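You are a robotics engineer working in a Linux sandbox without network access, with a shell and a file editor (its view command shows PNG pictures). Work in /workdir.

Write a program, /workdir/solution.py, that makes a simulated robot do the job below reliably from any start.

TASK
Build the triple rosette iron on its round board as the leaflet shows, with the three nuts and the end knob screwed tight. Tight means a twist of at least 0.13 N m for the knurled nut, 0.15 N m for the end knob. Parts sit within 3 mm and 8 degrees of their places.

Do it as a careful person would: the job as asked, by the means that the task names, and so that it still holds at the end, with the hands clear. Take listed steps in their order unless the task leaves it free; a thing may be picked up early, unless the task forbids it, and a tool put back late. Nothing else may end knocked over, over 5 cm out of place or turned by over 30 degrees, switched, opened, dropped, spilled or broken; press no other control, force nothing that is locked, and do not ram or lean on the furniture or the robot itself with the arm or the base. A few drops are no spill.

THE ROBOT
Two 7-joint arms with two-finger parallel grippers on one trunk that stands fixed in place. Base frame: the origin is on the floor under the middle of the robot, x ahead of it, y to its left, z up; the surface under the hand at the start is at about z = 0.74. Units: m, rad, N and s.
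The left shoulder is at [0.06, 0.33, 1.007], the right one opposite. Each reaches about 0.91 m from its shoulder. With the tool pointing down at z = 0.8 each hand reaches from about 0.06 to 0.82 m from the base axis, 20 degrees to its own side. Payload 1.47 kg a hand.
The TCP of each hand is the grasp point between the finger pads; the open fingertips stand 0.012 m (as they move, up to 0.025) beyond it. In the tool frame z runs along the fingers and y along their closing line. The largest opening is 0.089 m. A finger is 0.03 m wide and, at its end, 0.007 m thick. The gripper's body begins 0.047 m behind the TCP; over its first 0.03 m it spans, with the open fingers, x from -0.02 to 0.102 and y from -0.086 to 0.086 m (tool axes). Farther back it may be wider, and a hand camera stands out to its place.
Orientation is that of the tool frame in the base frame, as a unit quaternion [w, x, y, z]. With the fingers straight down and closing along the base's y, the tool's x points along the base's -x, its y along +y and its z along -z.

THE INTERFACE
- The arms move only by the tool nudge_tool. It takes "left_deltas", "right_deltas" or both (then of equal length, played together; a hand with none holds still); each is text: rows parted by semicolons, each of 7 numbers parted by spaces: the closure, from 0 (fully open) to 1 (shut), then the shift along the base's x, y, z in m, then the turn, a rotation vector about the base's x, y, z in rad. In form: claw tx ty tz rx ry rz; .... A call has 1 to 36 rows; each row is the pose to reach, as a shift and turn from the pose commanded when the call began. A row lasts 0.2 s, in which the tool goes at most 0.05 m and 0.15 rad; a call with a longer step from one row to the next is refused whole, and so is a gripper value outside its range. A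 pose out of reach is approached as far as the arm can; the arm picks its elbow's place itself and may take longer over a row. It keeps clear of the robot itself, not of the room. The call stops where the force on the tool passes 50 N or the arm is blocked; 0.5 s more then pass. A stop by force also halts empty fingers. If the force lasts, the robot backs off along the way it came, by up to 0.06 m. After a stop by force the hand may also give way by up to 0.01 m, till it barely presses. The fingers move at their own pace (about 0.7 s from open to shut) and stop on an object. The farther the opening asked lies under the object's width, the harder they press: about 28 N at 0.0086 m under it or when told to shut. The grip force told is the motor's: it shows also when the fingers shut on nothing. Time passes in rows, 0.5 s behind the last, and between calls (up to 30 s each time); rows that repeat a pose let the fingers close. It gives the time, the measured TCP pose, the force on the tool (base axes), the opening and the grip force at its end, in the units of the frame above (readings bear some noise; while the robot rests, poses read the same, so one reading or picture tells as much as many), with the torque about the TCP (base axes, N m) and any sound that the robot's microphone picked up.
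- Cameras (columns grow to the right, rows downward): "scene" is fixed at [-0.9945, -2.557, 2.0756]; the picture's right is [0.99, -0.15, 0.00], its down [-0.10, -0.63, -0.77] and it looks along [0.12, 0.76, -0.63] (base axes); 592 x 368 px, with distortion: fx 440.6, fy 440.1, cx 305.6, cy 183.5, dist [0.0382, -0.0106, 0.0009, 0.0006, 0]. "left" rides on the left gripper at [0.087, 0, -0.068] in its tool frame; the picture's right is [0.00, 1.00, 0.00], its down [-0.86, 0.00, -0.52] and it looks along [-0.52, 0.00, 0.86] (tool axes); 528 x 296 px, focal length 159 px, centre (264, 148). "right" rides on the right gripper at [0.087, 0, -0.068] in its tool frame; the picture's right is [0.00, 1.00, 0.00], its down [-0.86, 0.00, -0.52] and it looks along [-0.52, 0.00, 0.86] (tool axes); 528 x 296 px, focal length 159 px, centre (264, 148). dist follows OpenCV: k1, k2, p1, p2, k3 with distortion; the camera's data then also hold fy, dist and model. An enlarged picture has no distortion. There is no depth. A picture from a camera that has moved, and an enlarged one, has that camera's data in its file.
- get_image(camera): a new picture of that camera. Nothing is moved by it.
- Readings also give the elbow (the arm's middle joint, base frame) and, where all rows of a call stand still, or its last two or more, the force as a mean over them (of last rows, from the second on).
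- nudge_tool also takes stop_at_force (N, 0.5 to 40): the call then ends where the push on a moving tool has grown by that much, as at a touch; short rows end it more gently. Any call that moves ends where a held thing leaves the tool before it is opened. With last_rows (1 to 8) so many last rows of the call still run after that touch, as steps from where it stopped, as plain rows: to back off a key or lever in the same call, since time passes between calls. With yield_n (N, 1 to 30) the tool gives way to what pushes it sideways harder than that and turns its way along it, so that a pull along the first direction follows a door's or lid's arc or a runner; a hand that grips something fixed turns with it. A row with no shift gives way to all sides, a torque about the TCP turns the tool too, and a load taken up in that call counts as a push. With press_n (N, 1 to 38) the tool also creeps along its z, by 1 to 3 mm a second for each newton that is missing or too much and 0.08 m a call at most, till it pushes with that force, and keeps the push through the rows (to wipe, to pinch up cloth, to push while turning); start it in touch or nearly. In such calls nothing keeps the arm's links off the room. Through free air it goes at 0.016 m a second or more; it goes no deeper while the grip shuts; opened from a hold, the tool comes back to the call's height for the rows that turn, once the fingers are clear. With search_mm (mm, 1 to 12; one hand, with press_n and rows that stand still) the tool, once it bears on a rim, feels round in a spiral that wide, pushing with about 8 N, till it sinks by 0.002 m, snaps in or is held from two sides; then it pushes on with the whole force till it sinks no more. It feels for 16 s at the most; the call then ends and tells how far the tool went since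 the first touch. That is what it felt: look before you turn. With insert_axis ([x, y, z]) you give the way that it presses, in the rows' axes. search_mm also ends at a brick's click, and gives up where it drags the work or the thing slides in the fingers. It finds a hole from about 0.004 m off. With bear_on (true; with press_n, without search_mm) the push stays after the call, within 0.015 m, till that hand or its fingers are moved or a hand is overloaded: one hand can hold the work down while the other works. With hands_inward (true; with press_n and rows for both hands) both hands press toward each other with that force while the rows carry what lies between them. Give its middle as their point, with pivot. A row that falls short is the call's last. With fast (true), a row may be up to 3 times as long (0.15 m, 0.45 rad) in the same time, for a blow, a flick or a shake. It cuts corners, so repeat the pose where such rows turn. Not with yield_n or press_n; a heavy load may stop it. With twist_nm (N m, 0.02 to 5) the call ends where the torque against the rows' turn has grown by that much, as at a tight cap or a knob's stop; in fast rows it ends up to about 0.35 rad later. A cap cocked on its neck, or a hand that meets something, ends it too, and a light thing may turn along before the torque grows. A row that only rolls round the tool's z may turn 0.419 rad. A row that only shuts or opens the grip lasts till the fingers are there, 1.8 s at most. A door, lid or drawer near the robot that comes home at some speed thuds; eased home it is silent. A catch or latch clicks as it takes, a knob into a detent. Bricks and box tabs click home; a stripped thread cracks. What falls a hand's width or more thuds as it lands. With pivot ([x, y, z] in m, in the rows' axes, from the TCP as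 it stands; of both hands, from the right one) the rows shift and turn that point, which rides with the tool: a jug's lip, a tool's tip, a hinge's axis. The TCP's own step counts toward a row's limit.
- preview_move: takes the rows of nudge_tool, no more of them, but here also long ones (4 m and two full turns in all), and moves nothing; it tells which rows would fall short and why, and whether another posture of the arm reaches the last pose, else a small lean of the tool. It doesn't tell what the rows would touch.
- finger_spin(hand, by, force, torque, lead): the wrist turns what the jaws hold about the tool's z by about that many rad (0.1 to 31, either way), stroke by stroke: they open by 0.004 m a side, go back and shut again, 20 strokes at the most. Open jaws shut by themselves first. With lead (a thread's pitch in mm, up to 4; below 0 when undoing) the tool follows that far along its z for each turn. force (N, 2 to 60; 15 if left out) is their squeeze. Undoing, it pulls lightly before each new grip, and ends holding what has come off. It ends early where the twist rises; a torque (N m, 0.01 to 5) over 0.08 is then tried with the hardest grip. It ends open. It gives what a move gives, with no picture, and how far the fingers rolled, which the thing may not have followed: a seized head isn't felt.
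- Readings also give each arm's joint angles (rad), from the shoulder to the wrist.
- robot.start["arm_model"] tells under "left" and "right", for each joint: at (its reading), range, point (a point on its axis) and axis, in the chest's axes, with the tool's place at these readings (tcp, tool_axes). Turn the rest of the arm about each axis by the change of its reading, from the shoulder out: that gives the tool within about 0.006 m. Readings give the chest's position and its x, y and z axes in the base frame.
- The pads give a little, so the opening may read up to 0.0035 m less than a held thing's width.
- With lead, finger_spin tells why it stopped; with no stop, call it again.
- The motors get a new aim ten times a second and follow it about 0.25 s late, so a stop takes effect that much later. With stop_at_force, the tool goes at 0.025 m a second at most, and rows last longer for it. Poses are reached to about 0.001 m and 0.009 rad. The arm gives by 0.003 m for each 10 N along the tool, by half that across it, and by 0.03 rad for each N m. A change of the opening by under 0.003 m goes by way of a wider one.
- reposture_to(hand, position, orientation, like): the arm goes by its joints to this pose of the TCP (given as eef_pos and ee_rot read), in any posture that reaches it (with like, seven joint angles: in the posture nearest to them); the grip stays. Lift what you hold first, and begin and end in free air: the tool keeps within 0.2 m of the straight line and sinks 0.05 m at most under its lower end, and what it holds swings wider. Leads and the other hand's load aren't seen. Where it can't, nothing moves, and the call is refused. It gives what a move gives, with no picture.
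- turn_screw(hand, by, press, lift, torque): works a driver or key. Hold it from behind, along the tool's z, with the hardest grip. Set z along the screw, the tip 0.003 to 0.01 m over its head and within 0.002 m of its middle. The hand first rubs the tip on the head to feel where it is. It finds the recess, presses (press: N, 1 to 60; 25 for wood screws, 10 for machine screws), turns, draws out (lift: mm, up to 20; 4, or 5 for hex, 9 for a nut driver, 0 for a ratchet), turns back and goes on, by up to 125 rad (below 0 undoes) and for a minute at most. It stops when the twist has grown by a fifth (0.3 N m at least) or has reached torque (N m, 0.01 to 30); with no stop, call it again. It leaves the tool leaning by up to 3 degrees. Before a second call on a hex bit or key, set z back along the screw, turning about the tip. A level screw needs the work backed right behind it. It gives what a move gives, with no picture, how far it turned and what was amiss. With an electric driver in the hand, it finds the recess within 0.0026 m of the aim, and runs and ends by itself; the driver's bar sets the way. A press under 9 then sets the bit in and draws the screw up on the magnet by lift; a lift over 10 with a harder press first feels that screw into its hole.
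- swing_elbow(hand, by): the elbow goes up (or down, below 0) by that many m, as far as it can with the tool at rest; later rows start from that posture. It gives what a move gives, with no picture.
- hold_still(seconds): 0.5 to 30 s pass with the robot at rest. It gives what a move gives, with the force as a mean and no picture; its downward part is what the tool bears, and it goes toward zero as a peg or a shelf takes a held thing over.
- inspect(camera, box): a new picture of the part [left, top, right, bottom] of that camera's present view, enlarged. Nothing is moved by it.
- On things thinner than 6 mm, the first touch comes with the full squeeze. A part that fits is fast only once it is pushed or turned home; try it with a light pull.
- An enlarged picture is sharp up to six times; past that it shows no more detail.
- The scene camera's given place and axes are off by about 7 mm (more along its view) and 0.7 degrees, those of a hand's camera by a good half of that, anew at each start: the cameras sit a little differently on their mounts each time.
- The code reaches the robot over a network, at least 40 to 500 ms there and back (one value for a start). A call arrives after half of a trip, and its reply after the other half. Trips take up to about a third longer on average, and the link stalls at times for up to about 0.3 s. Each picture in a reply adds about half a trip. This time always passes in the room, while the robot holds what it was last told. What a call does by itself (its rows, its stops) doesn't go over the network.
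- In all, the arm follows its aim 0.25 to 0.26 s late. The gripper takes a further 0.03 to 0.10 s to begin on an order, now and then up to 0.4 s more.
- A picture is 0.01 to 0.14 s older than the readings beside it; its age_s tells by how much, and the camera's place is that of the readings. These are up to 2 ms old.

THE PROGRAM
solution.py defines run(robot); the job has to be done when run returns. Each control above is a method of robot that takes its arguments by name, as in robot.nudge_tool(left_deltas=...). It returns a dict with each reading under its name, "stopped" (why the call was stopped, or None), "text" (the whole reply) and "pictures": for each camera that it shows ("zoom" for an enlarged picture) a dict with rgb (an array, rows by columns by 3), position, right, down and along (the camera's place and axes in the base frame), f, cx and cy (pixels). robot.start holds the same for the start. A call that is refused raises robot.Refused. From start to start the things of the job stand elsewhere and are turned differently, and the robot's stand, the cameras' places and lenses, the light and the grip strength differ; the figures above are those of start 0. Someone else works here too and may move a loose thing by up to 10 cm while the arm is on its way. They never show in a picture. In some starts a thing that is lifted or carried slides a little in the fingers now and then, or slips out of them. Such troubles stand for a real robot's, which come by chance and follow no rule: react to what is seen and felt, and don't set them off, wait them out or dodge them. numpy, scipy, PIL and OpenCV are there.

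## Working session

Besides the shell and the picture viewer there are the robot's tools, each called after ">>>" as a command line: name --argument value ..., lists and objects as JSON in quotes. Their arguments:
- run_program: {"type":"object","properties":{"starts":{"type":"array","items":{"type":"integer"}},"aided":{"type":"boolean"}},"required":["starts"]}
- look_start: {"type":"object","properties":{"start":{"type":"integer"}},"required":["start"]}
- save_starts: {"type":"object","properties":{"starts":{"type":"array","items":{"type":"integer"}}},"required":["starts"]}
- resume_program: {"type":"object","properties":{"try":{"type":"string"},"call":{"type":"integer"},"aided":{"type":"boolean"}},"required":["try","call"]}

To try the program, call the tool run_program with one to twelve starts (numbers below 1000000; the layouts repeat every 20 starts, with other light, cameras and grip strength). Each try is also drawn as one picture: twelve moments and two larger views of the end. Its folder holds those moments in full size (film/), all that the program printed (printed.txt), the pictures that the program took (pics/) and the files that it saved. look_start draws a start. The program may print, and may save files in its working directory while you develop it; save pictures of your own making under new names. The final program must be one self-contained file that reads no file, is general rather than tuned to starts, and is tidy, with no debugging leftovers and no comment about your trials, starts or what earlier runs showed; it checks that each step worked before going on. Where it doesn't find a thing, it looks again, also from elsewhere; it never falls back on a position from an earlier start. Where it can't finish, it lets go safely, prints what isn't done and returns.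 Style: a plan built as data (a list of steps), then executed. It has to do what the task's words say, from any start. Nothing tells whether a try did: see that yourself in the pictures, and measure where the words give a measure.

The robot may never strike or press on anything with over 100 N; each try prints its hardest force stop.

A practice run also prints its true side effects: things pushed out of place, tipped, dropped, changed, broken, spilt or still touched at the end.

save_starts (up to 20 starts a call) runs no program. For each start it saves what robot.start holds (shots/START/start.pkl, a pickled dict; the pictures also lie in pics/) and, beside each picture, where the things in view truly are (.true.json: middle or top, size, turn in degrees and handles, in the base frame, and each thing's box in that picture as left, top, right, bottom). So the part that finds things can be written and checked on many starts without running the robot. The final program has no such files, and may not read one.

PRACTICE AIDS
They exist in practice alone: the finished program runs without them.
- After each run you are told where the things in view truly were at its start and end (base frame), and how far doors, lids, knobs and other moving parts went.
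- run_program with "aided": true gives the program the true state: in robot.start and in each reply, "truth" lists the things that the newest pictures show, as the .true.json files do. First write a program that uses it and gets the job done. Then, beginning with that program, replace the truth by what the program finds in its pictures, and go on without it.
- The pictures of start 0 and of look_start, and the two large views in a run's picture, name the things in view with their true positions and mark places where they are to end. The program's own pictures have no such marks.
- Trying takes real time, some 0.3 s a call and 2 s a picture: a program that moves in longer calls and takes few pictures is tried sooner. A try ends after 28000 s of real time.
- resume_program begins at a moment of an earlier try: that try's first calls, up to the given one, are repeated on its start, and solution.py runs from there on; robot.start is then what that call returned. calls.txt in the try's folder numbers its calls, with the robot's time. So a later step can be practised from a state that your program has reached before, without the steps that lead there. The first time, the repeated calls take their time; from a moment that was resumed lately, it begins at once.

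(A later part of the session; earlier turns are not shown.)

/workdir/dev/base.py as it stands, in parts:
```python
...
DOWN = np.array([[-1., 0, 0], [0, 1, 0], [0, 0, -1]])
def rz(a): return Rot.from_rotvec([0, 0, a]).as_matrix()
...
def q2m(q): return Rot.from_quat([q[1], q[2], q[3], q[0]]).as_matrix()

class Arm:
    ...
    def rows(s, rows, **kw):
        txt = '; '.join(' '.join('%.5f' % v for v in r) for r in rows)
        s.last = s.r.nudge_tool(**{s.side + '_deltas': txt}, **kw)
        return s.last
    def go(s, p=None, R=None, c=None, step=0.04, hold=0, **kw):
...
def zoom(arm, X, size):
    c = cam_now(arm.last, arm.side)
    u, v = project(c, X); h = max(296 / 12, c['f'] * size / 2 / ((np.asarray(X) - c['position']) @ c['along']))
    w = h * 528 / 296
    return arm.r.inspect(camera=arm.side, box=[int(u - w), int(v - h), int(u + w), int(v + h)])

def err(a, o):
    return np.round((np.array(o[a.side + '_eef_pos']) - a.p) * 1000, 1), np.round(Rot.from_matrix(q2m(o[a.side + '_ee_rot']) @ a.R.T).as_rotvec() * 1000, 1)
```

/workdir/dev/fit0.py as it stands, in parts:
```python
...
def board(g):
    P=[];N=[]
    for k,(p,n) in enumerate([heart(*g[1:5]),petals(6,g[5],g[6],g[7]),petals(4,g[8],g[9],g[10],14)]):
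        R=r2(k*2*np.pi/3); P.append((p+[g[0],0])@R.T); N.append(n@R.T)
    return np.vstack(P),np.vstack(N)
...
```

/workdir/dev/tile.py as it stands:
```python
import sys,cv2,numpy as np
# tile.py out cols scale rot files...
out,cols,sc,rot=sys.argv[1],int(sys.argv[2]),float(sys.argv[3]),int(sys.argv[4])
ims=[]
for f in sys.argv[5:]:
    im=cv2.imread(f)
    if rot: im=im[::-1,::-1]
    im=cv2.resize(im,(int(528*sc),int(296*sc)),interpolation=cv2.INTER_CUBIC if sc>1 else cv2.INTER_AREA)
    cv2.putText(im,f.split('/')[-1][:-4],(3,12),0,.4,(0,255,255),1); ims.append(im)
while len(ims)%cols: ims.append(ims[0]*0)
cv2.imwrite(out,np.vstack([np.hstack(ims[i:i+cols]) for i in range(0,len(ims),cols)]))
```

View /workdir/dev/t.png

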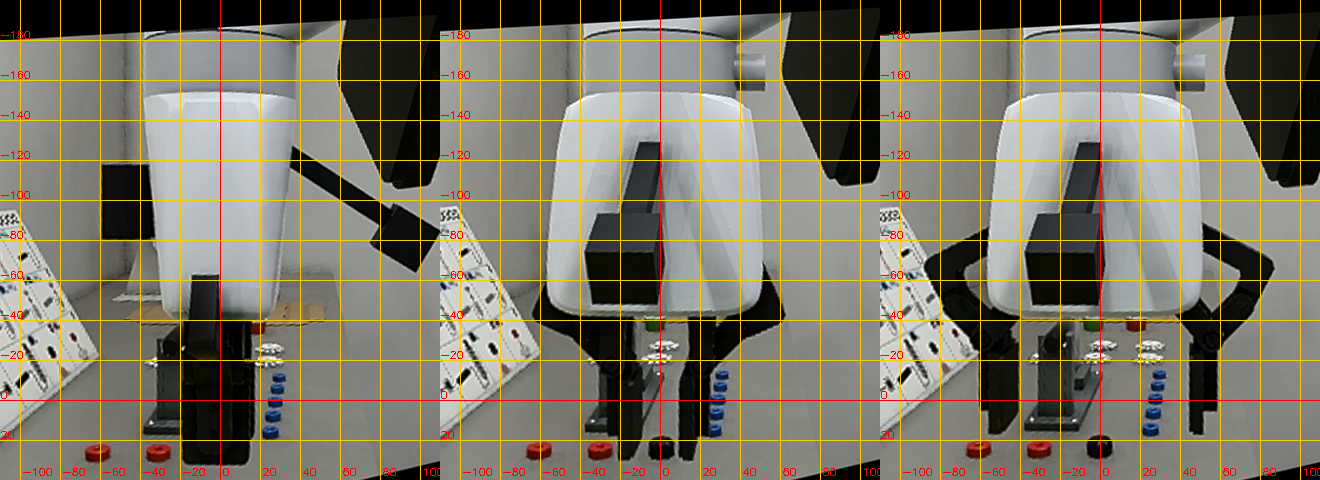

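```bash
cd /workdir
cat dev/base.py > solution.py; cat >> solution.py <<'E'

def run(robot):
    L, Rr = Arm(robot, 'left'), Arm(robot, 'right')
    def stem():
        o = robot.get_image(camera='left')
        print([(t['centre'], t['yaw'], t['tilt']) for t in o['truth'] if 'stem' in t['name']] if isinstance(o['truth'], list) else o['truth'])
    L.go([0.45, 0.2, 1.05], rz(0.3) @ DOWN)
    stem()
    S = np.array([0.6283, -0.1023])
    d = np.radians(173.6); P = S + 0.0542 * np.array([np.cos(d), np.sin(d)])
    # rod lies toward -6.4 deg from P. yaw 0: tool -x points at base +x
    y0 = np.radians(-6.4)
    Rr.go([*P, 1.0], rz(-1.5) @ DOWN, c=0.7)
    Rr.go([*P, 1.0], rz(y0 - np.pi + 0.5) @ DOWN)
    Rr.go([*P, 1.0])
    Rr.go([*P, 0.771], stop_at_force=3); print(err(Rr, Rr.last)); stem()
    for a in (0.25, 0, -0.25, -0.5, -0.7):
        o = Rr.go(None, rz(y0 - np.pi + a) @ DOWN); print('boom', a, o['right_ft_force'], o['right_torque']); stem()
    Rr.go(None, rz(y0 - np.pi - 0.5) @ DOWN)
    Rr.go([*P, 1.0])
    Rr.go([*P, 1.0], rz(-2.0) @ DOWN)
    Rr.go([*P, 1.0], rz(y0 - 0.65) @ DOWN)
    Rr.go([*P, 1.0])
    Rr.go([*P, 0.771], stop_at_force=3); print(err(Rr, Rr.last)); stem()
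    for a in (0.5, 0.35, 0.2, 0.0, -0.2):
        o = Rr.go(None, rz(y0 - a) @ DOWN); print('box', a, o['right_ft_force'], o['right_torque']); stem()
    Rr.go([*P, 1.0]); Rr.go([0.4, -0.35, 1.05])
    N = [0.3631, 0.1321]
    L.go([*N, 0.95], rz(1.57) @ DOWN, c=0.55); L.go([*N, 0.771]); L.go([*N, 0.771])
    for by in (0.6, 0.6, 3.0, -1.0):
        t = L.last['t']; q = L.last['left_joint angles'][6]
        L.last = o = robot.finger_spin(hand='left', by=by, force=10, lead=0.1)
        print(by, o['t'] - t, q, o['left_joint angles'][6], o['left_width'], o['left_eef_pos'], {k: v for k, v in o.items() if k not in robot.start and k != 'truth'})
E
```

```text
(no output)
```

>>> run_program --starts '[4]' --aided true

```text
start 4: the program ran to its end; ended at 99 s after 43 calls; force stops 0; side effects: none; picture: runs/006_start4/film.png
truly, at the start (base frame, m): rosette board middle [0.545, 0.104, 0.754], turned -97.0 degrees; heart batter mould middle [0.7, 0.344, 0.759], turned -38.0 degrees; flower batter mould middle [0.435, 0.32, 0.759], turned 28.0 degrees; clover batter mould middle [0.56, 0.307, 0.759], turned 104.0 degrees; three-armed stem middle [0.623, -0.091, 0.812], turned 24.0 degrees; heat guard middle [0.414, -0.35, 0.747], turned -26.0 degrees; wooden grip middle [0.392, -0.038, 0.78], turned -107.0 degrees; knurled nut middle [0.336, 0.053, 0.747], turned -107.0 degrees; knurled nut middle [0.363, 0.132, 0.747], turned 119.0 degrees; knurled nut middle [0.452, -0.065, 0.747], turned 51.0 degrees; end knob middle [0.481, -0.29, 0.75], turned -166.0 degrees; piston rod middle [0.505, -0.358, 0.798], turned 90.0 degrees; pump spring middle [0.585, -0.36, 0.762], turned 90.0 degrees; pump lid middle [0.485, -0.48, 0.751], turned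 -90.0 degrees; rosette iron leaflet middle [0.832, -0.002, 0.873], turned -88.0 degrees; pump body middle [0.595, -0.48, 0.806], turned -90.0 degrees
truly, at the end (base frame, m): rosette board middle [0.545, 0.104, 0.754], turned -97.0 degrees; heart batter mould middle [0.7, 0.344, 0.759], turned -38.0 degrees; flower batter mould middle [0.435, 0.32, 0.759], turned 28.0 degrees; clover batter mould middle [0.56, 0.307, 0.759], turned 104.0 degrees; three-armed stem middle [0.603, -0.135, 0.812], turned 27.0 degrees; heat guard middle [0.414, -0.35, 0.747], turned -26.0 degrees; wooden grip middle [0.392, -0.038, 0.78], turned -107.0 degrees; knurled nut middle [0.336, 0.053, 0.747], turned -107.0 degrees; knurled nut middle [0.363, 0.13, 0.747], turned -60.0 degrees; knurled nut middle [0.452, -0.065, 0.747], turned 51.0 degrees; end knob middle [0.481, -0.29, 0.75], turned -166.0 degrees; piston rod middle [0.505, -0.358, 0.798], turned 90.0 degrees; pump lid middle [0.485, -0.48, 0.751], turned -90.0 degrees; pump spring middle [0.585, -0.36, 0.762], turned 90.0 degrees; guide bush middle [0.37, -0.54, 0.751], turned 90.0 degrees; pump body middle [0.595, -0.48, 0.806], turned -90.0 degrees
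[([0.623, -0.091, 0.812], 24.0, 0)]
(array([ 0.6, -1.7,  0.7]), array([0., 0., 0.]))
[([0.623, -0.091, 0.812], 24.0, 0)]
boom 0.25 [1.1, -0.1, -0.3] [0.02, -0.03, 0.0]
[([0.623, -0.091, 0.812], 24.0, 0)]
boom 0 [0.9, 0.2, -0.2] [-0.03, -0.02, 0.01]
[([0.622, -0.101, 0.812], 26.0, 0)]
boom -0.25 [-1.4, -1.4, -0.2] [-0.02, -0.01, 0.04]
[([0.617, -0.116, 0.812], 30.0, 0)]
boom -0.5 [0.4, 0.4, 0.0] [0.01, -0.01, 0.0]
[([0.611, -0.127, 0.812], 30.0, 0)]
boom -0.7 [1.1, -0.2, 0.6] [-0.05, 0.06, 0.05]
[([0.603, -0.135, 0.812], 27.0, 0)]
STOP stopped in row 6 (right hand): the force on the tool changed by as much as was asked; the commanded pose now lies on the row's line, as far along as the tool got
(array([0., 0., 0.]), array([-0.7, -1.9,  1.9]))
[([0.603, -0.135, 0.812], 27.0, 0)]
box 0.5 [1.0, 0.4, 0.7] [-0.02, 0.01, -0.01]
[([0.603, -0.135, 0.812], 27.0, 0)]
box 0.35 [-0.1, 0.3, 1.1] [-0.02, 0.04, 0.04]
[([0.603, -0.135, 0.812], 27.0, 0)]
box 0.2 [0.6, 0.0, 0.1] [0.01, -0.02, 0.0]
[([0.603, -0.135, 0.812], 27.0, 0)]
box 0.0 [0.0, 0.3, 0.1] [0.01, 0.0, -0.05]
[([0.603, -0.135, 0.812], 27.0, 0)]
box -0.2 [-0.4, 1.2, -0.4] [0.04, 0.0, -0.02]
[([0.603, -0.135, 0.812], 27.0, 0)]
0.6 5.900000000000006 -1.007 -1.607 0.0345 [0.3625, 0.131, 0.7715] {'left_mean force': [-0.15, -0.1, -0.02], 'right_mean force': [0.07, 0.03, 0.07], 'fingers rolled': 0.593, 'strokes': 1}
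0.6 5.599999999999994 -1.607 -2.203 0.0345 [0.3623, 0.131, 0.7715] {'left_mean force': [0.17, 0.1, 0.01], 'right_mean force': [-0.05, -0.17, 0.03], 'fingers rolled': 0.593, 'strokes': 1}
3.0 19.799999999999997 -2.203 -2.042 0.0342 [0.3624, 0.131, 0.7713] {'left_mean force': [0.01, -0.01, -0.26], 'right_mean force': [-0.05, -0.14, 0.11], 'fingers rolled': 3.002, 'strokes': 3}
-1.0 6.5 -2.042 -1.042 0.0342 [0.3624, 0.1308, 0.7713] {'left_mean force': [-0.02, 0.0, -0.16], 'right_mean force': [-0.05, -0.09, -0.1], 'fingers rolled': -0.995, 'strokes': 1}
```

```bash
cd /workdir
cat >> dev/base.py <<'E'

def tip(w): return 0.012 + np.sqrt(0.055 ** 2 - (0.035465 - (0.0889 - w) / 2) ** 2) - 0.04204
def yaw_of(R): return np.arctan2(-R[0, 1], R[1, 1])
def wrap(a): return (a + np.pi) % (2 * np.pi) - np.pi
def pos(a): return np.array(a.last[a.side + '_eef_pos'])
def goto(a, p, yaw, c=None, fine=0):
    sg = 1 if a.side == 'left' else -1
    p0 = pos(a); p = np.array(p, float); y0 = yaw_of(q2m(a.last[a.side + '_ee_rot']))
    az = lambda p: np.arctan2(p[1] - 0.33 * sg, p[0] - 0.06)
    q = a.last[a.side + '_joint angles'][6] - sg * (az(p) - az(p0))
    d = sg * (wrap(q + sg * (yaw - y0)) - q)
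    n = int(abs(d) // 2.8) + 1
    for i in range(1, n + 1): a.go(p0 + (p - p0) * i / n, rz(y0 + d * i / n) @ DOWN, c=c, hold=2 * (i == n))
    for i in range(fine):
        if np.abs(pos(a) - p)[:2].max() < 0.0004: break
        a.go(p, rz(yaw) @ DOWN, hold=2)
    if fine: print('  fine', i, *err(a, a.last))
def closure(w): return float(np.clip(1 - w / 0.0889, 0, 1))
def st(a, tag):
    o = a.last; s = a.side
    print(tag, o['t'], o[s + '_eef_pos'], 'w', o[s + '_width'], 'g', o[s + '_grip_force'], 'F', o.get(s + '_mean force', o[s + '_ft_force']), 'T', o[s + '_torque'], [l for l in o['text'].split('\n') if 'sound' in l or 'heard' in l or 'micro' in l])
def truth(a, name):
    o = a.r.get_image(camera=a.side)
    return [t for t in o['truth'] if name in t['name']]
E
cat dev/base.py > solution.py; cat >> solution.py <<'E'

def run(robot):
    L, Rr = Arm(robot, 'left'), Arm(robot, 'right')
    out = []
    def snap(a, name, X, size):
        z = zoom(a, X, size)['pictures']['zoom']
        out.append((name, a.side, z, {k: v for k, v in a.last.items() if k != 'pictures'}))
        pickle.dump(out, open('shots3.pkl', 'wb'))
    Rr.go([0.35, -0.40, 1.08])
    B = np.array([0.5448, 0.1043]); by = -0.124
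    def carry(a, name, P, y0, ztip, w, Q, y1, dz, lift):
        z = ztip + tip(w)
        goto(a, [*P, z + lift], y0, c=closure(w + 0.03)); 
        goto(a, [*P, z + 0.01], y0, fine=5); a.go([*P, z], hold=2)
        a.go(None, None, c=closure(w - 0.009), hold=3); st(a, name + ' gripped')
        snap(a, name + '_held0', [*P, 0.757], 0.08 if 'stem' not in name else 0.14)
        a.go(pos(a) + [0, 0, lift]); goto(a, [*Q, z + lift], y1); goto(a, [*Q, z + dz + 0.03], y1, fine=5); st(a, 'over')
        snap(a, name + '_held1', [*Q, 0.757 + dz + 0.02], 0.11 if 'stem' not in name else 0.16)
        a.rows([[a.c, 0, 0, -0.035 * i / 10, 0, 0, 0] for i in range(1, 11)], stop_at_force=6); st(a, 'down'); print('   dz', pos(a)[2] - z, a.last['stopped'])
        a.c = closure(w + 0.02); a.rows([[a.c, 0, 0, 0, 0, 0, 0]] * 2)
        a.go(pos(a) + [0, 0, 0.06], hold=2)
        snap(a, name + '_set', [*Q, 0.757 + dz], 0.08 if 'stem' not in name else 0.16)
        print([(t['centre'], t['yaw'], t['tilt']) for t in truth(a, name)])
        a.go(pos(a) + [0, 0, 0.08])
    seat = lambda k: B + 0.0542 * np.array([np.cos(by + k * 2.0944), np.sin(by + k * 2.0944)])
    d = (by + 2.0944 + 0.5236 - 0.4854) % 1.0472
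    carry(L, 'flower', [0.43518, 0.32009], 1.57, 0.765, 0.006, seat(1), 1.57 + d, 0.021, 0.10)
    d = (by + 4.1888 + 0.5236 - 0.2455) % 1.5708
    carry(L, 'clover', [0.56001, 0.3068], 0.8, 0.765, 0.006, seat(2), 0.8 + d, 0.021, 0.10)
    goto(L, [0.68, 0.33, 0.88], 1.2); goto(L, [0.69, 0.33, 0.83], 1.2)
    t = truth(L, 'heart')[0]; hy = np.radians(t['yaw'] + 90); P = np.array(t['centre'][:2]) + 0.0034 * np.array([np.cos(hy), np.sin(hy)])
    goto(L, [*P, 0.84], 2.2); snap(L, 'heart', [*P, 0.757], 0.08)
    t = truth(L, 'heart')[0]; hy = np.radians(t['yaw'] + 90); P = np.array(t['centre'][:2]) + 0.0034 * np.array([np.cos(hy), np.sin(hy)])
    carry(L, 'heart', P, 2.2, 0.765, 0.006, seat(0), 2.2 + by - hy, 0.021, 0.08)
    goto(L, [0.35, 0.4, 1.05], 1.57)
    carry(Rr, 'stem', [0.62827, -0.10229], -1.8, 0.85, 0.008, B, -1.8 + by + 0.1114, 0.044, 0.09)
E
```

```text
(no output)
```

>>> run_program --starts '[4]' --aided true

```text
start 4: the program ran to its end; ended at 141 s after 99 calls; force stops 1, the hardest at 53 N; side effects: none; picture: runs/007_start4/film.png
truly, at the start (base frame, m): rosette board middle [0.545, 0.104, 0.754], turned -97.0 degrees; heart batter mould middle [0.7, 0.344, 0.759], turned -38.0 degrees; flower batter mould middle [0.435, 0.32, 0.759], turned 28.0 degrees; clover batter mould middle [0.56, 0.307, 0.759], turned 104.0 degrees; three-armed stem middle [0.623, -0.091, 0.812], turned 24.0 degrees; heat guard middle [0.414, -0.35, 0.747], turned -26.0 degrees; wooden grip middle [0.392, -0.038, 0.78], turned -107.0 degrees; knurled nut middle [0.336, 0.053, 0.747], turned -107.0 degrees; knurled nut middle [0.363, 0.132, 0.747], turned 119.0 degrees; knurled nut middle [0.452, -0.065, 0.747], turned 51.0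 degrees; end knob middle [0.481, -0.29, 0.75], turned -166.0 degrees; piston rod middle [0.505, -0.358, 0.798], turned 90.0 degrees; pump spring middle [0.585, -0.36, 0.762], turned 90.0 degrees; pump lid middle [0.485, -0.48, 0.751], turned -90.0 degrees; rosette iron leaflet middle [0.832, -0.002, 0.873], turned -88.0 degrees; pump body middle [0.595, -0.48, 0.806], turned -90.0 degrees
truly, at the end (base frame, m): rosette board middle [0.545, 0.104, 0.754], turned -97.0 degrees; heart batter mould middle [0.596, 0.097, 0.78], turned -97.0 degrees; flower batter mould middle [0.436, 0.329, 0.759], turned 29.0 degrees; clover batter mould middle [0.512, 0.062, 0.78], turned 173.0 degrees; three-armed stem middle [0.534, 0.133, 0.845], turned 22.0 degrees; heat guard middle [0.414, -0.35, 0.747], turned -26.0 degrees; wooden grip middle [0.392, -0.038, 0.78], turned -107.0 degrees; knurled nut middle [0.336, 0.053, 0.747], turned -107.0 degrees; knurled nut middle [0.363, 0.132, 0.747], turned 119.0 degrees; knurled nut middle [0.452, -0.065, 0.747], turned 51.0 degrees; end knob middle [0.481, -0.29, 0.75], turned -166.0 degrees; thumb nut middle [0.48, 0.555, 0.75], turned 90.0 degrees; rosette iron leaflet middle [0.832, -0.002, 0.873], turned -88.0 degrees; wheel spacer middle [0.425, 0.62, 0.745], turned 134.0 degrees; end bush middle [0.55, 0.555, 0.745], turned 101.0 degrees; docker frame middle [0.55, 0.724, 0.842], turned -90.0 degrees
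rce on the tool passed its limit at 53 N (the readings are from after the stop); the commanded pose is now the measured one
flower gripped 15.1 [0.4386, 0.3198, 0.8023] w 0.0001 g 18.8 F [0.57, 0.19, 5.39] T [0.04, -0.02, -0.01] []
  fine 2 [-0.3  0.1  0.4] [-0.1  6.3 -5.5]
over 23.3 [0.5234, 0.1543, 0.841] w 0.0001 g 17.8 F [0.08, -0.04, -0.22] T [-0.01, 0.0, -0.01] []
down 26.3 [0.5234, 0.1547, 0.8064] w 0.0001 g 18.3 F [0.8, -0.6, 0.3] T [0.0, 0.01, 0.02] []
   dz 0.01676660816265374 None
[([0.436, 0.329, 0.759], 29.0, 0)]
  fine 4 [-0.4 -0.4 -0.6] [-1.8 -0.8 -5.2]
clover gripped 45.8 [0.5599, 0.3065, 0.7903] w 0.0056 g 26.9 F [-0.15, -0.06, 0.09] T [-0.04, -0.01, -0.01] []
  fine 4 [-0.   0.1  0.4] [8.3 1.8 1.5]
over 58.3 [0.5121, 0.0612, 0.841] w 0.0056 g 27.3 F [-0.29, 0.03, -0.32] T [0.01, -0.03, -0.01] []
down 61.5 [0.5128, 0.0607, 0.8112] w 0.0056 g 26.9 F [0.7, 0.5, 0.5] T [-0.02, -0.03, 0.03] []
   dz 0.021566608162653766 stopped in row 10 (left hand): the force on the tool changed by as much as was asked; the commanded pose now lies on the row's line, as far along as the tool got
[([0.512, 0.061, 0.78], 173.0, 0)]
  fine 3 [-0.3  0.2  0.7] [-6.3  0.9 -5.4]
heart gripped 83.8 [0.7016, 0.3463, 0.7899] w 0.0052 g 26.9 F [-0.11, -0.01, -0.05] T [0.03, 0.01, 0.02] []
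  fine 4 [-0.1 -0.6 -0.2] [-1.7 -1.1 -0.7]
over 95.9 [0.5985, 0.097, 0.8404] w 0.0052 g 26.6 F [-0.24, 0.01, -0.68] T [0.04, -0.01, -0.01] []
down 99.2 [0.5991, 0.0965, 0.8107] w 0.0052 g 26.8 F [-0.2, 0.3, 0.3] T [-0.03, -0.04, 0.0] []
   dz 0.02106660816265371 stopped in row 10 (left hand): the force on the tool changed by as much as was asked; the commanded pose now lies on the row's line, as far along as the tool got
[([0.595, 0.097, 0.78], -97.0, 0)]
  fine 4 [-0.9  0.5  0.4] [-5.3  3.5  3.8]
stem gripped 122.9 [0.628, -0.1027, 0.8745] w 0.0079 g 28.1 F [-0.21, -0.15, -0.03] T [-0.03, -0.02, -0.03] []
  fine 3 [-0.1  0.  -0. ] [4.4 0.9 0.8]
over 132.3 [0.5447, 0.1043, 0.9487] w 0.0079 g 27.9 F [0.24, -0.02, -1.54] T [0.02, -0.01, -0.03] []
down 134.8 [0.5447, 0.1046, 0.9327] w 0.0079 g 28.5 F [-0.9, -0.3, -1.4] T [0.01, 0.01, 0.01] []
   dz 0.05796637701411378 stopped in row 7 (right hand): the force on the tool changed by as much as was asked; the commanded pose now lies on the row's line, as far along as the tool got
[([0.534, 0.133, 0.845], 22.0, 17)]
['right hand out of reach, approached as far as the arm can: row 2 (row 2: the arm is stretched; short by 0.009 m and 0.0 rad)']
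```

```bash
cd /workdir; d=$(ls -d runs/*|tail -1); cat $d/printed.txt | sed 's/array//g' | cut -c1-150 | head -30;  python3 dev/tile.py dev/t.png 3 1.0 0 $(ls $d/pics/*zoom.png); tail -1 $d/calls.txt
```

```text
  fine 3 [-0.1  0.1  1.8] [ 1.4  4.2 -2. ]
STOP stopped in row 3 (left hand): the force on the tool passed its limit at 53 N (the readings are from after the stop); the commanded pose is now th
flower gripped 15.1 [0.4386, 0.3198, 0.8023] w 0.0001 g 18.8 F [0.57, 0.19, 5.39] T [0.04, -0.02, -0.01] []
  fine 2 [-0.3  0.1  0.4] [-0.1  6.3 -5.5]
over 23.3 [0.5234, 0.1543, 0.841] w 0.0001 g 17.8 F [0.08, -0.04, -0.22] T [-0.01, 0.0, -0.01] []
down 26.3 [0.5234, 0.1547, 0.8064] w 0.0001 g 18.3 F [0.8, -0.6, 0.3] T [0.0, 0.01, 0.02] []
   dz 0.01676660816265374 None
[([0.436, 0.329, 0.759], 29.0, 0)]
  fine 4 [-0.4 -0.4 -0.6] [-1.8 -0.8 -5.2]
clover gripped 45.8 [0.5599, 0.3065, 0.7903] w 0.0056 g 26.9 F [-0.15, -0.06, 0.09] T [-0.04, -0.01, -0.01] []
  fine 4 [-0.   0.1  0.4] [8.3 1.8 1.5]
over 58.3 [0.5121, 0.0612, 0.841] w 0.0056 g 27.3 F [-0.29, 0.03, -0.32] T [0.01, -0.03, -0.01] []
down 61.5 [0.5128, 0.0607, 0.8112] w 0.0056 g 26.9 F [0.7, 0.5, 0.5] T [-0.02, -0.03, 0.03] []
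   dz 0.021566608162653766 stopped in row 10 (left hand): the force on the tool changed by as much as was asked; the commanded pose now lies on the ro
[([0.512, 0.061, 0.78], 173.0, 0)]
  fine 3 [-0.3  0.2  0.7] [-6.3  0.9 -5.4]
heart gripped 83.8 [0.7016, 0.3463, 0.7899] w 0.0052 g 26.9 F [-0.11, -0.01, -0.05] T [0.03, 0.01, 0.02] []
  fine 4 [-0.1 -0.6 -0.2] [-1.7 -1.1 -0.7]
over 95.9 [0.5985, 0.097, 0.8404] w 0.0052 g 26.6 F [-0.24, 0.01, -0.68] T [0.04, -0.01, -0.01] []
down 99.2 [0.5991, 0.0965, 0.8107] w 0.0052 g 26.8 F [-0.2, 0.3, 0.3] T [-0.03, -0.04, 0.0] []
   dz 0.02106660816265371 stopped in row 10 (left hand): the force on the tool changed by as much as was asked; the commanded pose now lies on the row
[([0.595, 0.097, 0.78], -97.0, 0)]
  fine 4 [-0.9  0.5  0.4] [-5.3  3.5  3.8]
stem gripped 122.9 [0.628, -0.1027, 0.8745] w 0.0079 g 28.1 F [-0.21, -0.15, -0.03] T [-0.03, -0.02, -0.03] []
  fine 3 [-0.1  0.  -0. ] [4.4 0.9 0.8]
over 132.3 [0.5447, 0.1043, 0.9487] w 0.0079 g 27.9 F [0.24, -0.02, -1.54] T [0.02, -0.01, -0.03] []
down 134.8 [0.5447, 0.1046, 0.9327] w 0.0079 g 28.5 F [-0.9, -0.3, -1.4] T [0.01, 0.01, 0.01] []
   dz 0.05796637701411378 stopped in row 7 (right hand): the force on the tool changed by as much as was asked; the commanded pose now lies on the row
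[([0.534, 0.133, 0.845], 22.0, 17)]
['right hand out of reach, approached as far as the arm can: row 2 (row 2: the arm is stretched; short by 0.009 m and 0.0 rad)']
99 140.5 s nudge_tool
```

View /workdir/dev/t.png

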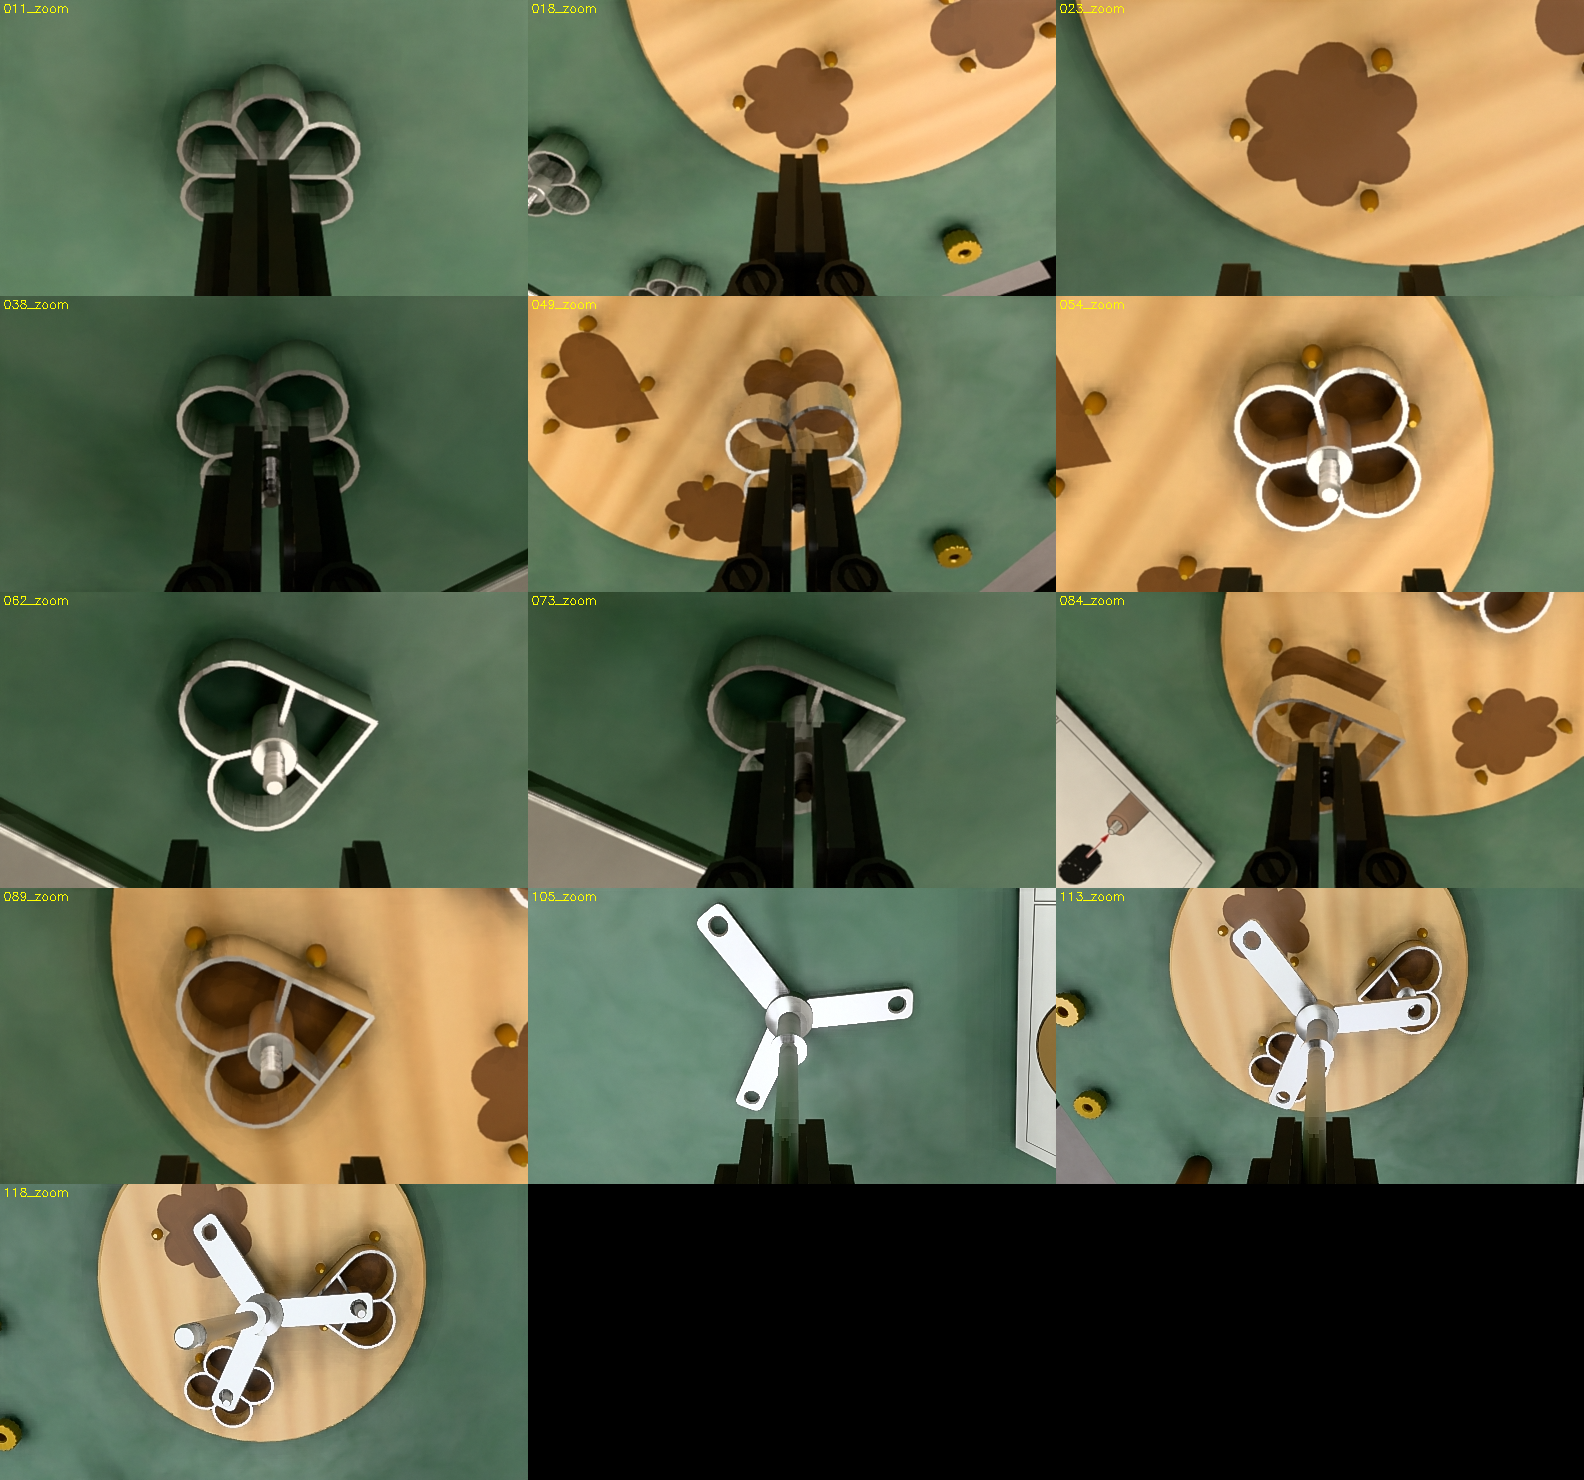

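```bash
cd /workdir; head -12 runs/007_start4/calls.txt; ls runs/007_start4/film; python3 - <<'E'
import pickle,cv2,glob,numpy as np
o=pickle.load(open('runs/007_start4/shots3.pkl','rb'))
print(o[0][3]['text'][:420])
print(o[0][3]['truth'][:1])
ims=[cv2.imread(f) for f in sorted(glob.glob('runs/007_start4/film/*'))[:3]]
print(ims[0].shape); cv2.imwrite('dev/t.png',np.hstack(ims[1:3]))
E
```

```text
1 3.0 s nudge_tool
2 6.5 s nudge_tool
3 8.2 s nudge_tool
4 9.5 s nudge_tool
5 10.8 s nudge_tool
6 12.1 s nudge_tool
7 13.2 s nudge_tool
8 15.1 s nudge_tool
9 15.3 s inspect
10 16.7 s nudge_tool
11 19.2 s nudge_tool
12 20.7 s nudge_tool
00_0s.png
01_12s.png
02_26s.png
03_40s.png
04_52s.png
05_63s.png
06_75s.png
07_88s.png
08_99s.png
09_113s.png
10_127s.png
11_141s.png
t: 15.1
left_eef_pos: [0.4386, 0.3198, 0.8023]
left_ee_rot: [0.002, 0.708, -0.707, -0.003]
left_ft_force: [-0.2, 0.2, 5.0]
left_mean force: [0.57, 0.19, 5.39]
left_torque: [0.04, -0.02, -0.01]
left_width: 0.0001
left_grip_force: 18.8
left_joint angles: [0.581, 0.019, -0.552, 2.567, 0.017, 0.564, -1.553]
left_elbow: [0.1152, 0.3269, 1.2979]
right_eef_pos: [0.3499, -0.3992, 1.0815]
right_ee_rot: [0.0, 0.0, 1.0, 0.0]
ri
[{'name': 'rosette board', 'centre': [0.545, 0.104, 0.754], 'size': [0.2, 0.2, 0.029], 'yaw': -97.0, 'tilt': 0, 'foot_top_z': [0.74, 0.769]}]
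(400, 640, 3)
```

View /workdir/dev/t.png

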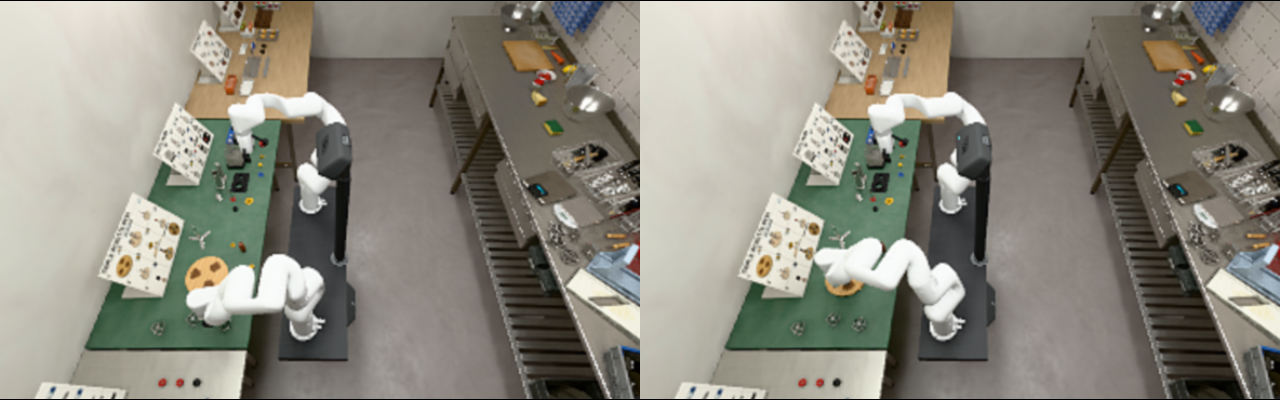

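```bash
cd /workdir
mkdir -p dev/src; cat > dev/src/10_head.py <<'E'
"""Assemble the triple rosette iron on its round board.

The hand cameras find the parts and are calibrated on the board's outlines. Each
part is measured before it is gripped, in the fingers, and after it is set down.
Lengths are in m, angles in rad; a pose is a 4 x 4 matrix in the base frame.
"""
import itertools

import cv2
import numpy as np
from scipy import ndimage
from scipy.spatial.transform import Rotation

MM = 0.001
TURN = 2 * np.pi


class Trouble(Exception):
    """A step did not work; it may be tried again."""


# ------------------------------------------------------------------ poses

def make_pose(position=(0, 0, 0), rotvec=(0, 0, 0)):
    pose = np.eye(4)
    pose[:3, :3] = Rotation.from_rotvec(rotvec).as_matrix()
    pose[:3, 3] = position
    return pose


def upright(x=0.0, y=0.0, z=0.0, yaw=0.0):
    return make_pose((x, y, z), (0, 0, yaw))


def tool_pose(position, yaw, lean=0.0):
    """The fingers point down, leaning toward the camera's side by `lean`."""
    return upright(*position, yaw) @ make_pose(rotvec=(0, np.pi + lean, 0))


def shifted(pose, x=0.0, y=0.0, z=0.0):
    return upright(x, y, z) @ pose


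def turned(pose, angle):
    """The pose turned about the vertical through its own origin."""
    return upright(*pose[:3, 3], angle) @ upright(*-pose[:3, 3]) @ pose


def inverse(pose):
    return np.linalg.inv(pose)


def apply(pose, points):
    return np.asarray(points) @ pose[:3, :3].T + pose[:3, 3]


def rotvec_between(start, end):
    return Rotation.from_matrix(end[:3, :3] @ start[:3, :3].T).as_rotvec()


def yaw_of(pose):
    return np.arctan2(-pose[0, 1], pose[1, 1])


def tilt_of(pose):
    return np.arccos(min(1.0, abs(pose[2, 2])))


def wrap(angle, period=TURN):
    return (angle + period / 2) % period - period / 2


def apart(a, b):
    """The level distance between two poses."""
    return np.linalg.norm(a[:2, 3] - b[:2, 3])


def unit(vectors):
    return vectors / (np.linalg.norm(vectors, axis=-1, keepdims=True) + 1e-12)


def direction(angle):
    return np.stack([np.cos(angle), np.sin(angle)], -1)

E
cat > dev/src/30_view.py <<'E'

# ------------------------------------------------------------------ the gripper

FULL_OPENING = 0.0889
PICTURE_SIZE = np.array([528, 296])
NOMINAL_MOUNT = make_pose((0.087, 0, -0.068), (0, -0.5434, 0)) @ upright(yaw=np.pi / 2)


def fingertip(opening):
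    """How far the fingertips stand beyond the TCP; the fingers swing on links."""
    return np.sqrt(0.055 ** 2 - (0.009 - opening / 2) ** 2) - 0.03


def finger_boxes(opening):
    """Boxes (x, y and z ranges in the tool frame) around fingers, links and palm."""
    half, tip = opening / 2, fingertip(opening)
    boxes = [((-0.028, 0.028), (-0.054, 0.054), (-0.09, -0.042))]
    for side in (-1, 1):
        boxes += [((-0.016, 0.016), (side * half, side * (half + 0.008)), (tip - 0.02, tip)),
                  ((-0.017, 0.017), (side * half, side * (half + 0.015)), (tip - 0.06, tip - 0.019)),
                  ((-0.017, 0.017), (side * half, side * (half + 0.026)), (-0.05, tip - 0.039)),
                  ((-0.01, 0.01), (side * 0.03, side * (0.056 + 0.7 * half)), (-0.08, tip - 0.058))]
    return boxes


# ------------------------------------------------------------------ pictures

class View:
    """A hand camera's picture. Its place follows from the tool's pose and the camera's mount."""

    def __init__(self, picture, hand):
        self.hand, self.tool, self.opening = hand, hand.pose.copy(), hand.opening
        self.rgb = np.asarray(picture["rgb"])
        self.focal, self.centre = picture["f"], np.array([picture["cx"], picture["cy"]])
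        self.log = cv2.GaussianBlur(np.log(self.rgb.astype(np.float32) + 12), (0, 0), 0.7)
        self.unhidden = np.ones(self.rgb.shape[:2], np.float32)
        for box in finger_boxes(self.opening):
            corners = self.project(apply(self.tool, list(itertools.product(*box))))
            cv2.fillConvexPoly(self.unhidden, cv2.convexHull(corners.clip(-9999, 9999).astype(np.int32)), 0)
        self.unhidden = cv2.erode(self.unhidden, np.ones((9, 9)), borderValue=0)

    @property
    def camera(self):
        return self.tool @ self.hand.mount

    def project(self, points):
        local = apply(inverse(self.camera), points)
        return self.centre + self.focal * local[..., :2] / np.maximum(local[..., 2:], 0.005)

    def point_at(self, pixel, height):
        """Where the ray through a pixel meets the level plane at that height."""
        ray = self.camera[:3, :3] @ np.append((np.asarray(pixel) - self.centre) / self.focal, 1)
        return self.camera[:3, 3] + ray * (height - self.camera[2, 3]) / ray[2]

    def pixels_per_metre(self, point):
        return self.focal / max(apply(inverse(self.camera), point)[2], 0.02)

    @staticmethod
    def sample(image, pixels, border=cv2.BORDER_REPLICATE):
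        return cv2.remap(image, (pixels - 0.5).astype(np.float32), None, cv2.INTER_LINEAR, borderMode=border)

    def shows(self, pixels):
        """Whether a grid of pixels lies in the picture and clear of the fingers."""
        return self.sample(self.unhidden, pixels, cv2.BORDER_CONSTANT) > 0.99

E
cat > dev/src/50_hand.py <<'E'

# ------------------------------------------------------------------ the hands

class Hand:
    """One arm with its gripper and camera."""

    def __init__(self, robot, side):
        self.robot, self.side = robot, side
        self.mount = NOMINAL_MOUNT.copy()
        self.closure = 0.0
        self.read(robot.start)
        model = robot.start["arm_model"][side]
        joints = np.array(model["point"])
        self.shoulder = joints[1] + robot.start["chest position"]
        self.outward = np.sign(self.shoulder[1])
        self.arm_length = np.linalg.norm(joints[3] - joints[1]) + np.linalg.norm(joints[4] - joints[3])
        wrist = np.array(model["tcp"]) - joints[5]
        self.hand_length = wrist @ model["tool_axes"][2]
        self.wrist_offset = np.sqrt(wrist @ wrist - self.hand_length ** 2)
        self.roll_sign = -np.sign(np.dot(model["axis"][6], model["tool_axes"][2]))

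    def read(self, reply):
        w, x, y, z = reply[self.side + "_ee_rot"]
        self.pose = make_pose(reply[self.side + "_eef_pos"], Rotation.from_quat([x, y, z, w]).as_rotvec())
        self.opening = reply[self.side + "_width"]
        self.joints = reply[self.side + "_joint angles"]
        self.force = np.array(reply.get(self.side + "_mean force", reply[self.side + "_ft_force"]))
        self.reply = reply
        return reply

    # -- what the arm can reach

    def azimuth(self, pose):
        x, y = pose[:2, 3] - self.shoulder[:2]
        return np.arctan2(y, x)

    def wrist(self, pose):
        axis = pose[:3, 2]
        back = pose[:3, 3] - self.hand_length * axis
        away = back - self.shoulder
        return back - self.wrist_offset * unit(away - (away @ axis) * axis)

    def spare_reach(self, pose):
        return self.arm_length - np.linalg.norm(self.wrist(pose) - self.shoulder)

    def reaches(self, pose, spare_roll=0.7):
        """The wrist's roll ends about where the camera stands toward the shoulder."""
        return self.spare_reach(pose) > 0.012 and abs(wrap(yaw_of(pose) - self.azimuth(pose))) > spare_roll

    def drawn_in(self, pose):
        """The pose, moved toward the shoulder as far as the arm needs."""
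        for _ in range(40):
            if self.spare_reach(pose) > 0.008:
                break
            pose = shifted(pose, *-0.006 * direction(self.azimuth(pose)))
        return pose

    def yaw_change(self, goal):
        """The turn to the goal's yaw, the way round that the wrist allows."""
        roll = self.joints[6] - self.roll_sign * wrap(self.azimuth(goal) - self.azimuth(self.pose))
        return self.roll_sign * (wrap(roll + self.roll_sign * (yaw_of(goal) - yaw_of(self.pose))) - roll)

    # -- moving

    def send(self, rows, **options):
        """Play rows of (shift, turn) or (shift, turn, closure)."""
        text = "; ".join(" ".join(f"{value:.5f}" for value in (*(row[2:] or [self.closure]), *row[0], *row[1]))
                         for row in rows)
        return self.read(self.robot.nudge_tool(**{self.side + "_deltas": text}, **options))

    @staticmethod
    def line(start, goal, turn=None, step=0.04):
        """Poses along a straight line, each a row's step from the last."""
        if turn is None:
            turn = wrap(yaw_of(goal) - yaw_of(start))
        shift, rest = goal[:3, 3] - start[:3, 3], rotvec_between(turned(start, turn), goal)
        rest = upright(yaw=-turn)[:3, :3] @ rest
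        count = int(max(np.linalg.norm(shift) / step, np.hypot(turn, np.linalg.norm(rest)) / 0.135)) + 1
        poses = []
        for share in np.arange(1, count + 1) / count:
            pose = upright(yaw=turn * share) @ make_pose(rotvec=rest * share) @ start
            pose[:3, 3] = start[:3, 3] + shift * share
            poses.append(pose)
        return poses

    def follow(self, path, rest=3, **options):
        """Go through the poses and rest at the last; tells whether a force stopped the hand."""
        path, aim = list(path) + [path[-1]] * rest, self.pose
        while path:
            count = 1
            while count < min(36, len(path)) and np.linalg.norm(rotvec_between(aim, path[count])) < 2.9:
                count += 1
            reply = self.send([(pose[:3, 3] - aim[:3, 3], rotvec_between(aim, pose)) for pose in path[:count]],
                              **options)
            if reply["stopped"]:
                return True
            aim, path = path[count - 1], path[count:]
            if "out of reach" in reply["text"] and np.abs(self.pose - aim).max() > 0.01:
                raise Trouble(f"the {self.side} hand falls short")
        return False

    def move(self, goal, **options):
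        if self.follow(self.line(self.pose, goal), **options):
            raise Trouble(f"the {self.side} hand was stopped on its way")

    def set_opening(self, opening, rest=2):
        self.closure = float(np.clip(1 - opening / FULL_OPENING, 0, 1))
        self.send([(np.zeros(3), np.zeros(3))] * (1 + rest))

    def wait(self, seconds=0.5):
        self.read(self.robot.hold_still(seconds=seconds))

    # -- looking

    def look(self, points):
        """An enlarged picture that holds these points."""
        whole = self.robot.start["pictures"][self.side]
        local = apply(inverse(self.pose @ self.mount), points)
        pixels = np.array([whole["cx"], whole["cy"]]) + whole["f"] * local[:, :2] / np.maximum(local[:, 2:], 0.02)
        low, high = pixels.min(0).clip(0, PICTURE_SIZE), pixels.max(0).clip(0, PICTURE_SIZE)
        size = PICTURE_SIZE * np.clip(((high - low) / PICTURE_SIZE).max(), 1 / 6, 1)
        corner = np.clip((low + high - size) / 2, 0, PICTURE_SIZE - size)
        box = [int(round(value)) for value in (*corner, *(corner + size))]
        return View(self.robot.inspect(camera=self.side, box=box)["pictures"]["zoom"], self)

E
cat > dev/rec.py <<'E'

# ---- dev recorder
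import pickle as _pickle
_VIEWS = []
_view_init = View.__init__
def _recording_init(self, picture, hand):
    _view_init(self, picture, hand)
    self.index = len(_VIEWS)
    _VIEWS.append(0)
    with open('views.pkl', 'ab') as f:
        _pickle.dump(dict(picture={k: picture[k] for k in ('rgb', 'f', 'cx', 'cy')}, side=hand.side, pose=hand.pose, opening=hand.opening, mount=hand.mount, t=hand.reply['t']), f)
View.__init__ = _recording_init
E
cat dev/src/10_head.py dev/src/30_view.py dev/src/50_hand.py dev/rec.py > solution.py; cat >> solution.py <<'E'

def run(robot):
    hands = [Hand(robot, s) for s in ('left', 'right')]
    for h in hands: View(robot.start['pictures'][h.side], h)
    def go(h, goal):
        h.follow([h.drawn_in(p) for p in h.line(h.pose, goal, h.yaw_change(goal))])
    def park(h): go(h, tool_pose((0.28, 0.48 * h.outward, 1.1), 1.57 * h.outward))
    for h in hands: h.move(shifted(h.pose, z=1.1 - h.pose[2, 3]))
    park(hands[1])
    for h, ys in zip(hands, ((0.05, 0.22, 0.40), (-0.12, -0.30, -0.48))):
        for y in ys:
            g = tool_pose((0.52, y + 0.05 * h.outward, 1.07), 1.57 * h.outward, 0.35)
            go(h, g)
            for x0, x1 in ((0.16, 0.6), (0.52, 0.98)):
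                v = h.look([(x, y + d, 0.74) for x in (x0, x1) for d in (-0.12, 0.12)])
        print(np.round(h.joints, 2), np.round(h.pose - g, 3)[:3, 3], v.focal)
        park(h)
E
python3 - <<'E'
import sys; sys.path.insert(0,'/workdir')
from solution import *
print(NOMINAL_MOUNT.round(3), tool_pose((0,0,0),0).round(2), tool_pose((0,0,0),0,.3).round(2), fingertip(.0889), fingertip(0.02), sep='\n')
E
```

```text
[[ 0.    -0.856 -0.517  0.087]
 [ 1.     0.     0.     0.   ]
 [ 0.    -0.517  0.856 -0.068]
 [ 0.     0.     0.     1.   ]]
[[-1.  0.  0.  0.]
 [ 0.  1.  0.  0.]
 [-0.  0. -1.  0.]
 [ 0.  0.  0.  1.]]
[[-0.96  0.   -0.3   0.  ]
 [ 0.    1.    0.    0.  ]
 [ 0.3   0.   -0.96  0.  ]
 [ 0.    0.    0.    1.  ]]
0.012051129592437822
0.024990908339470076
```

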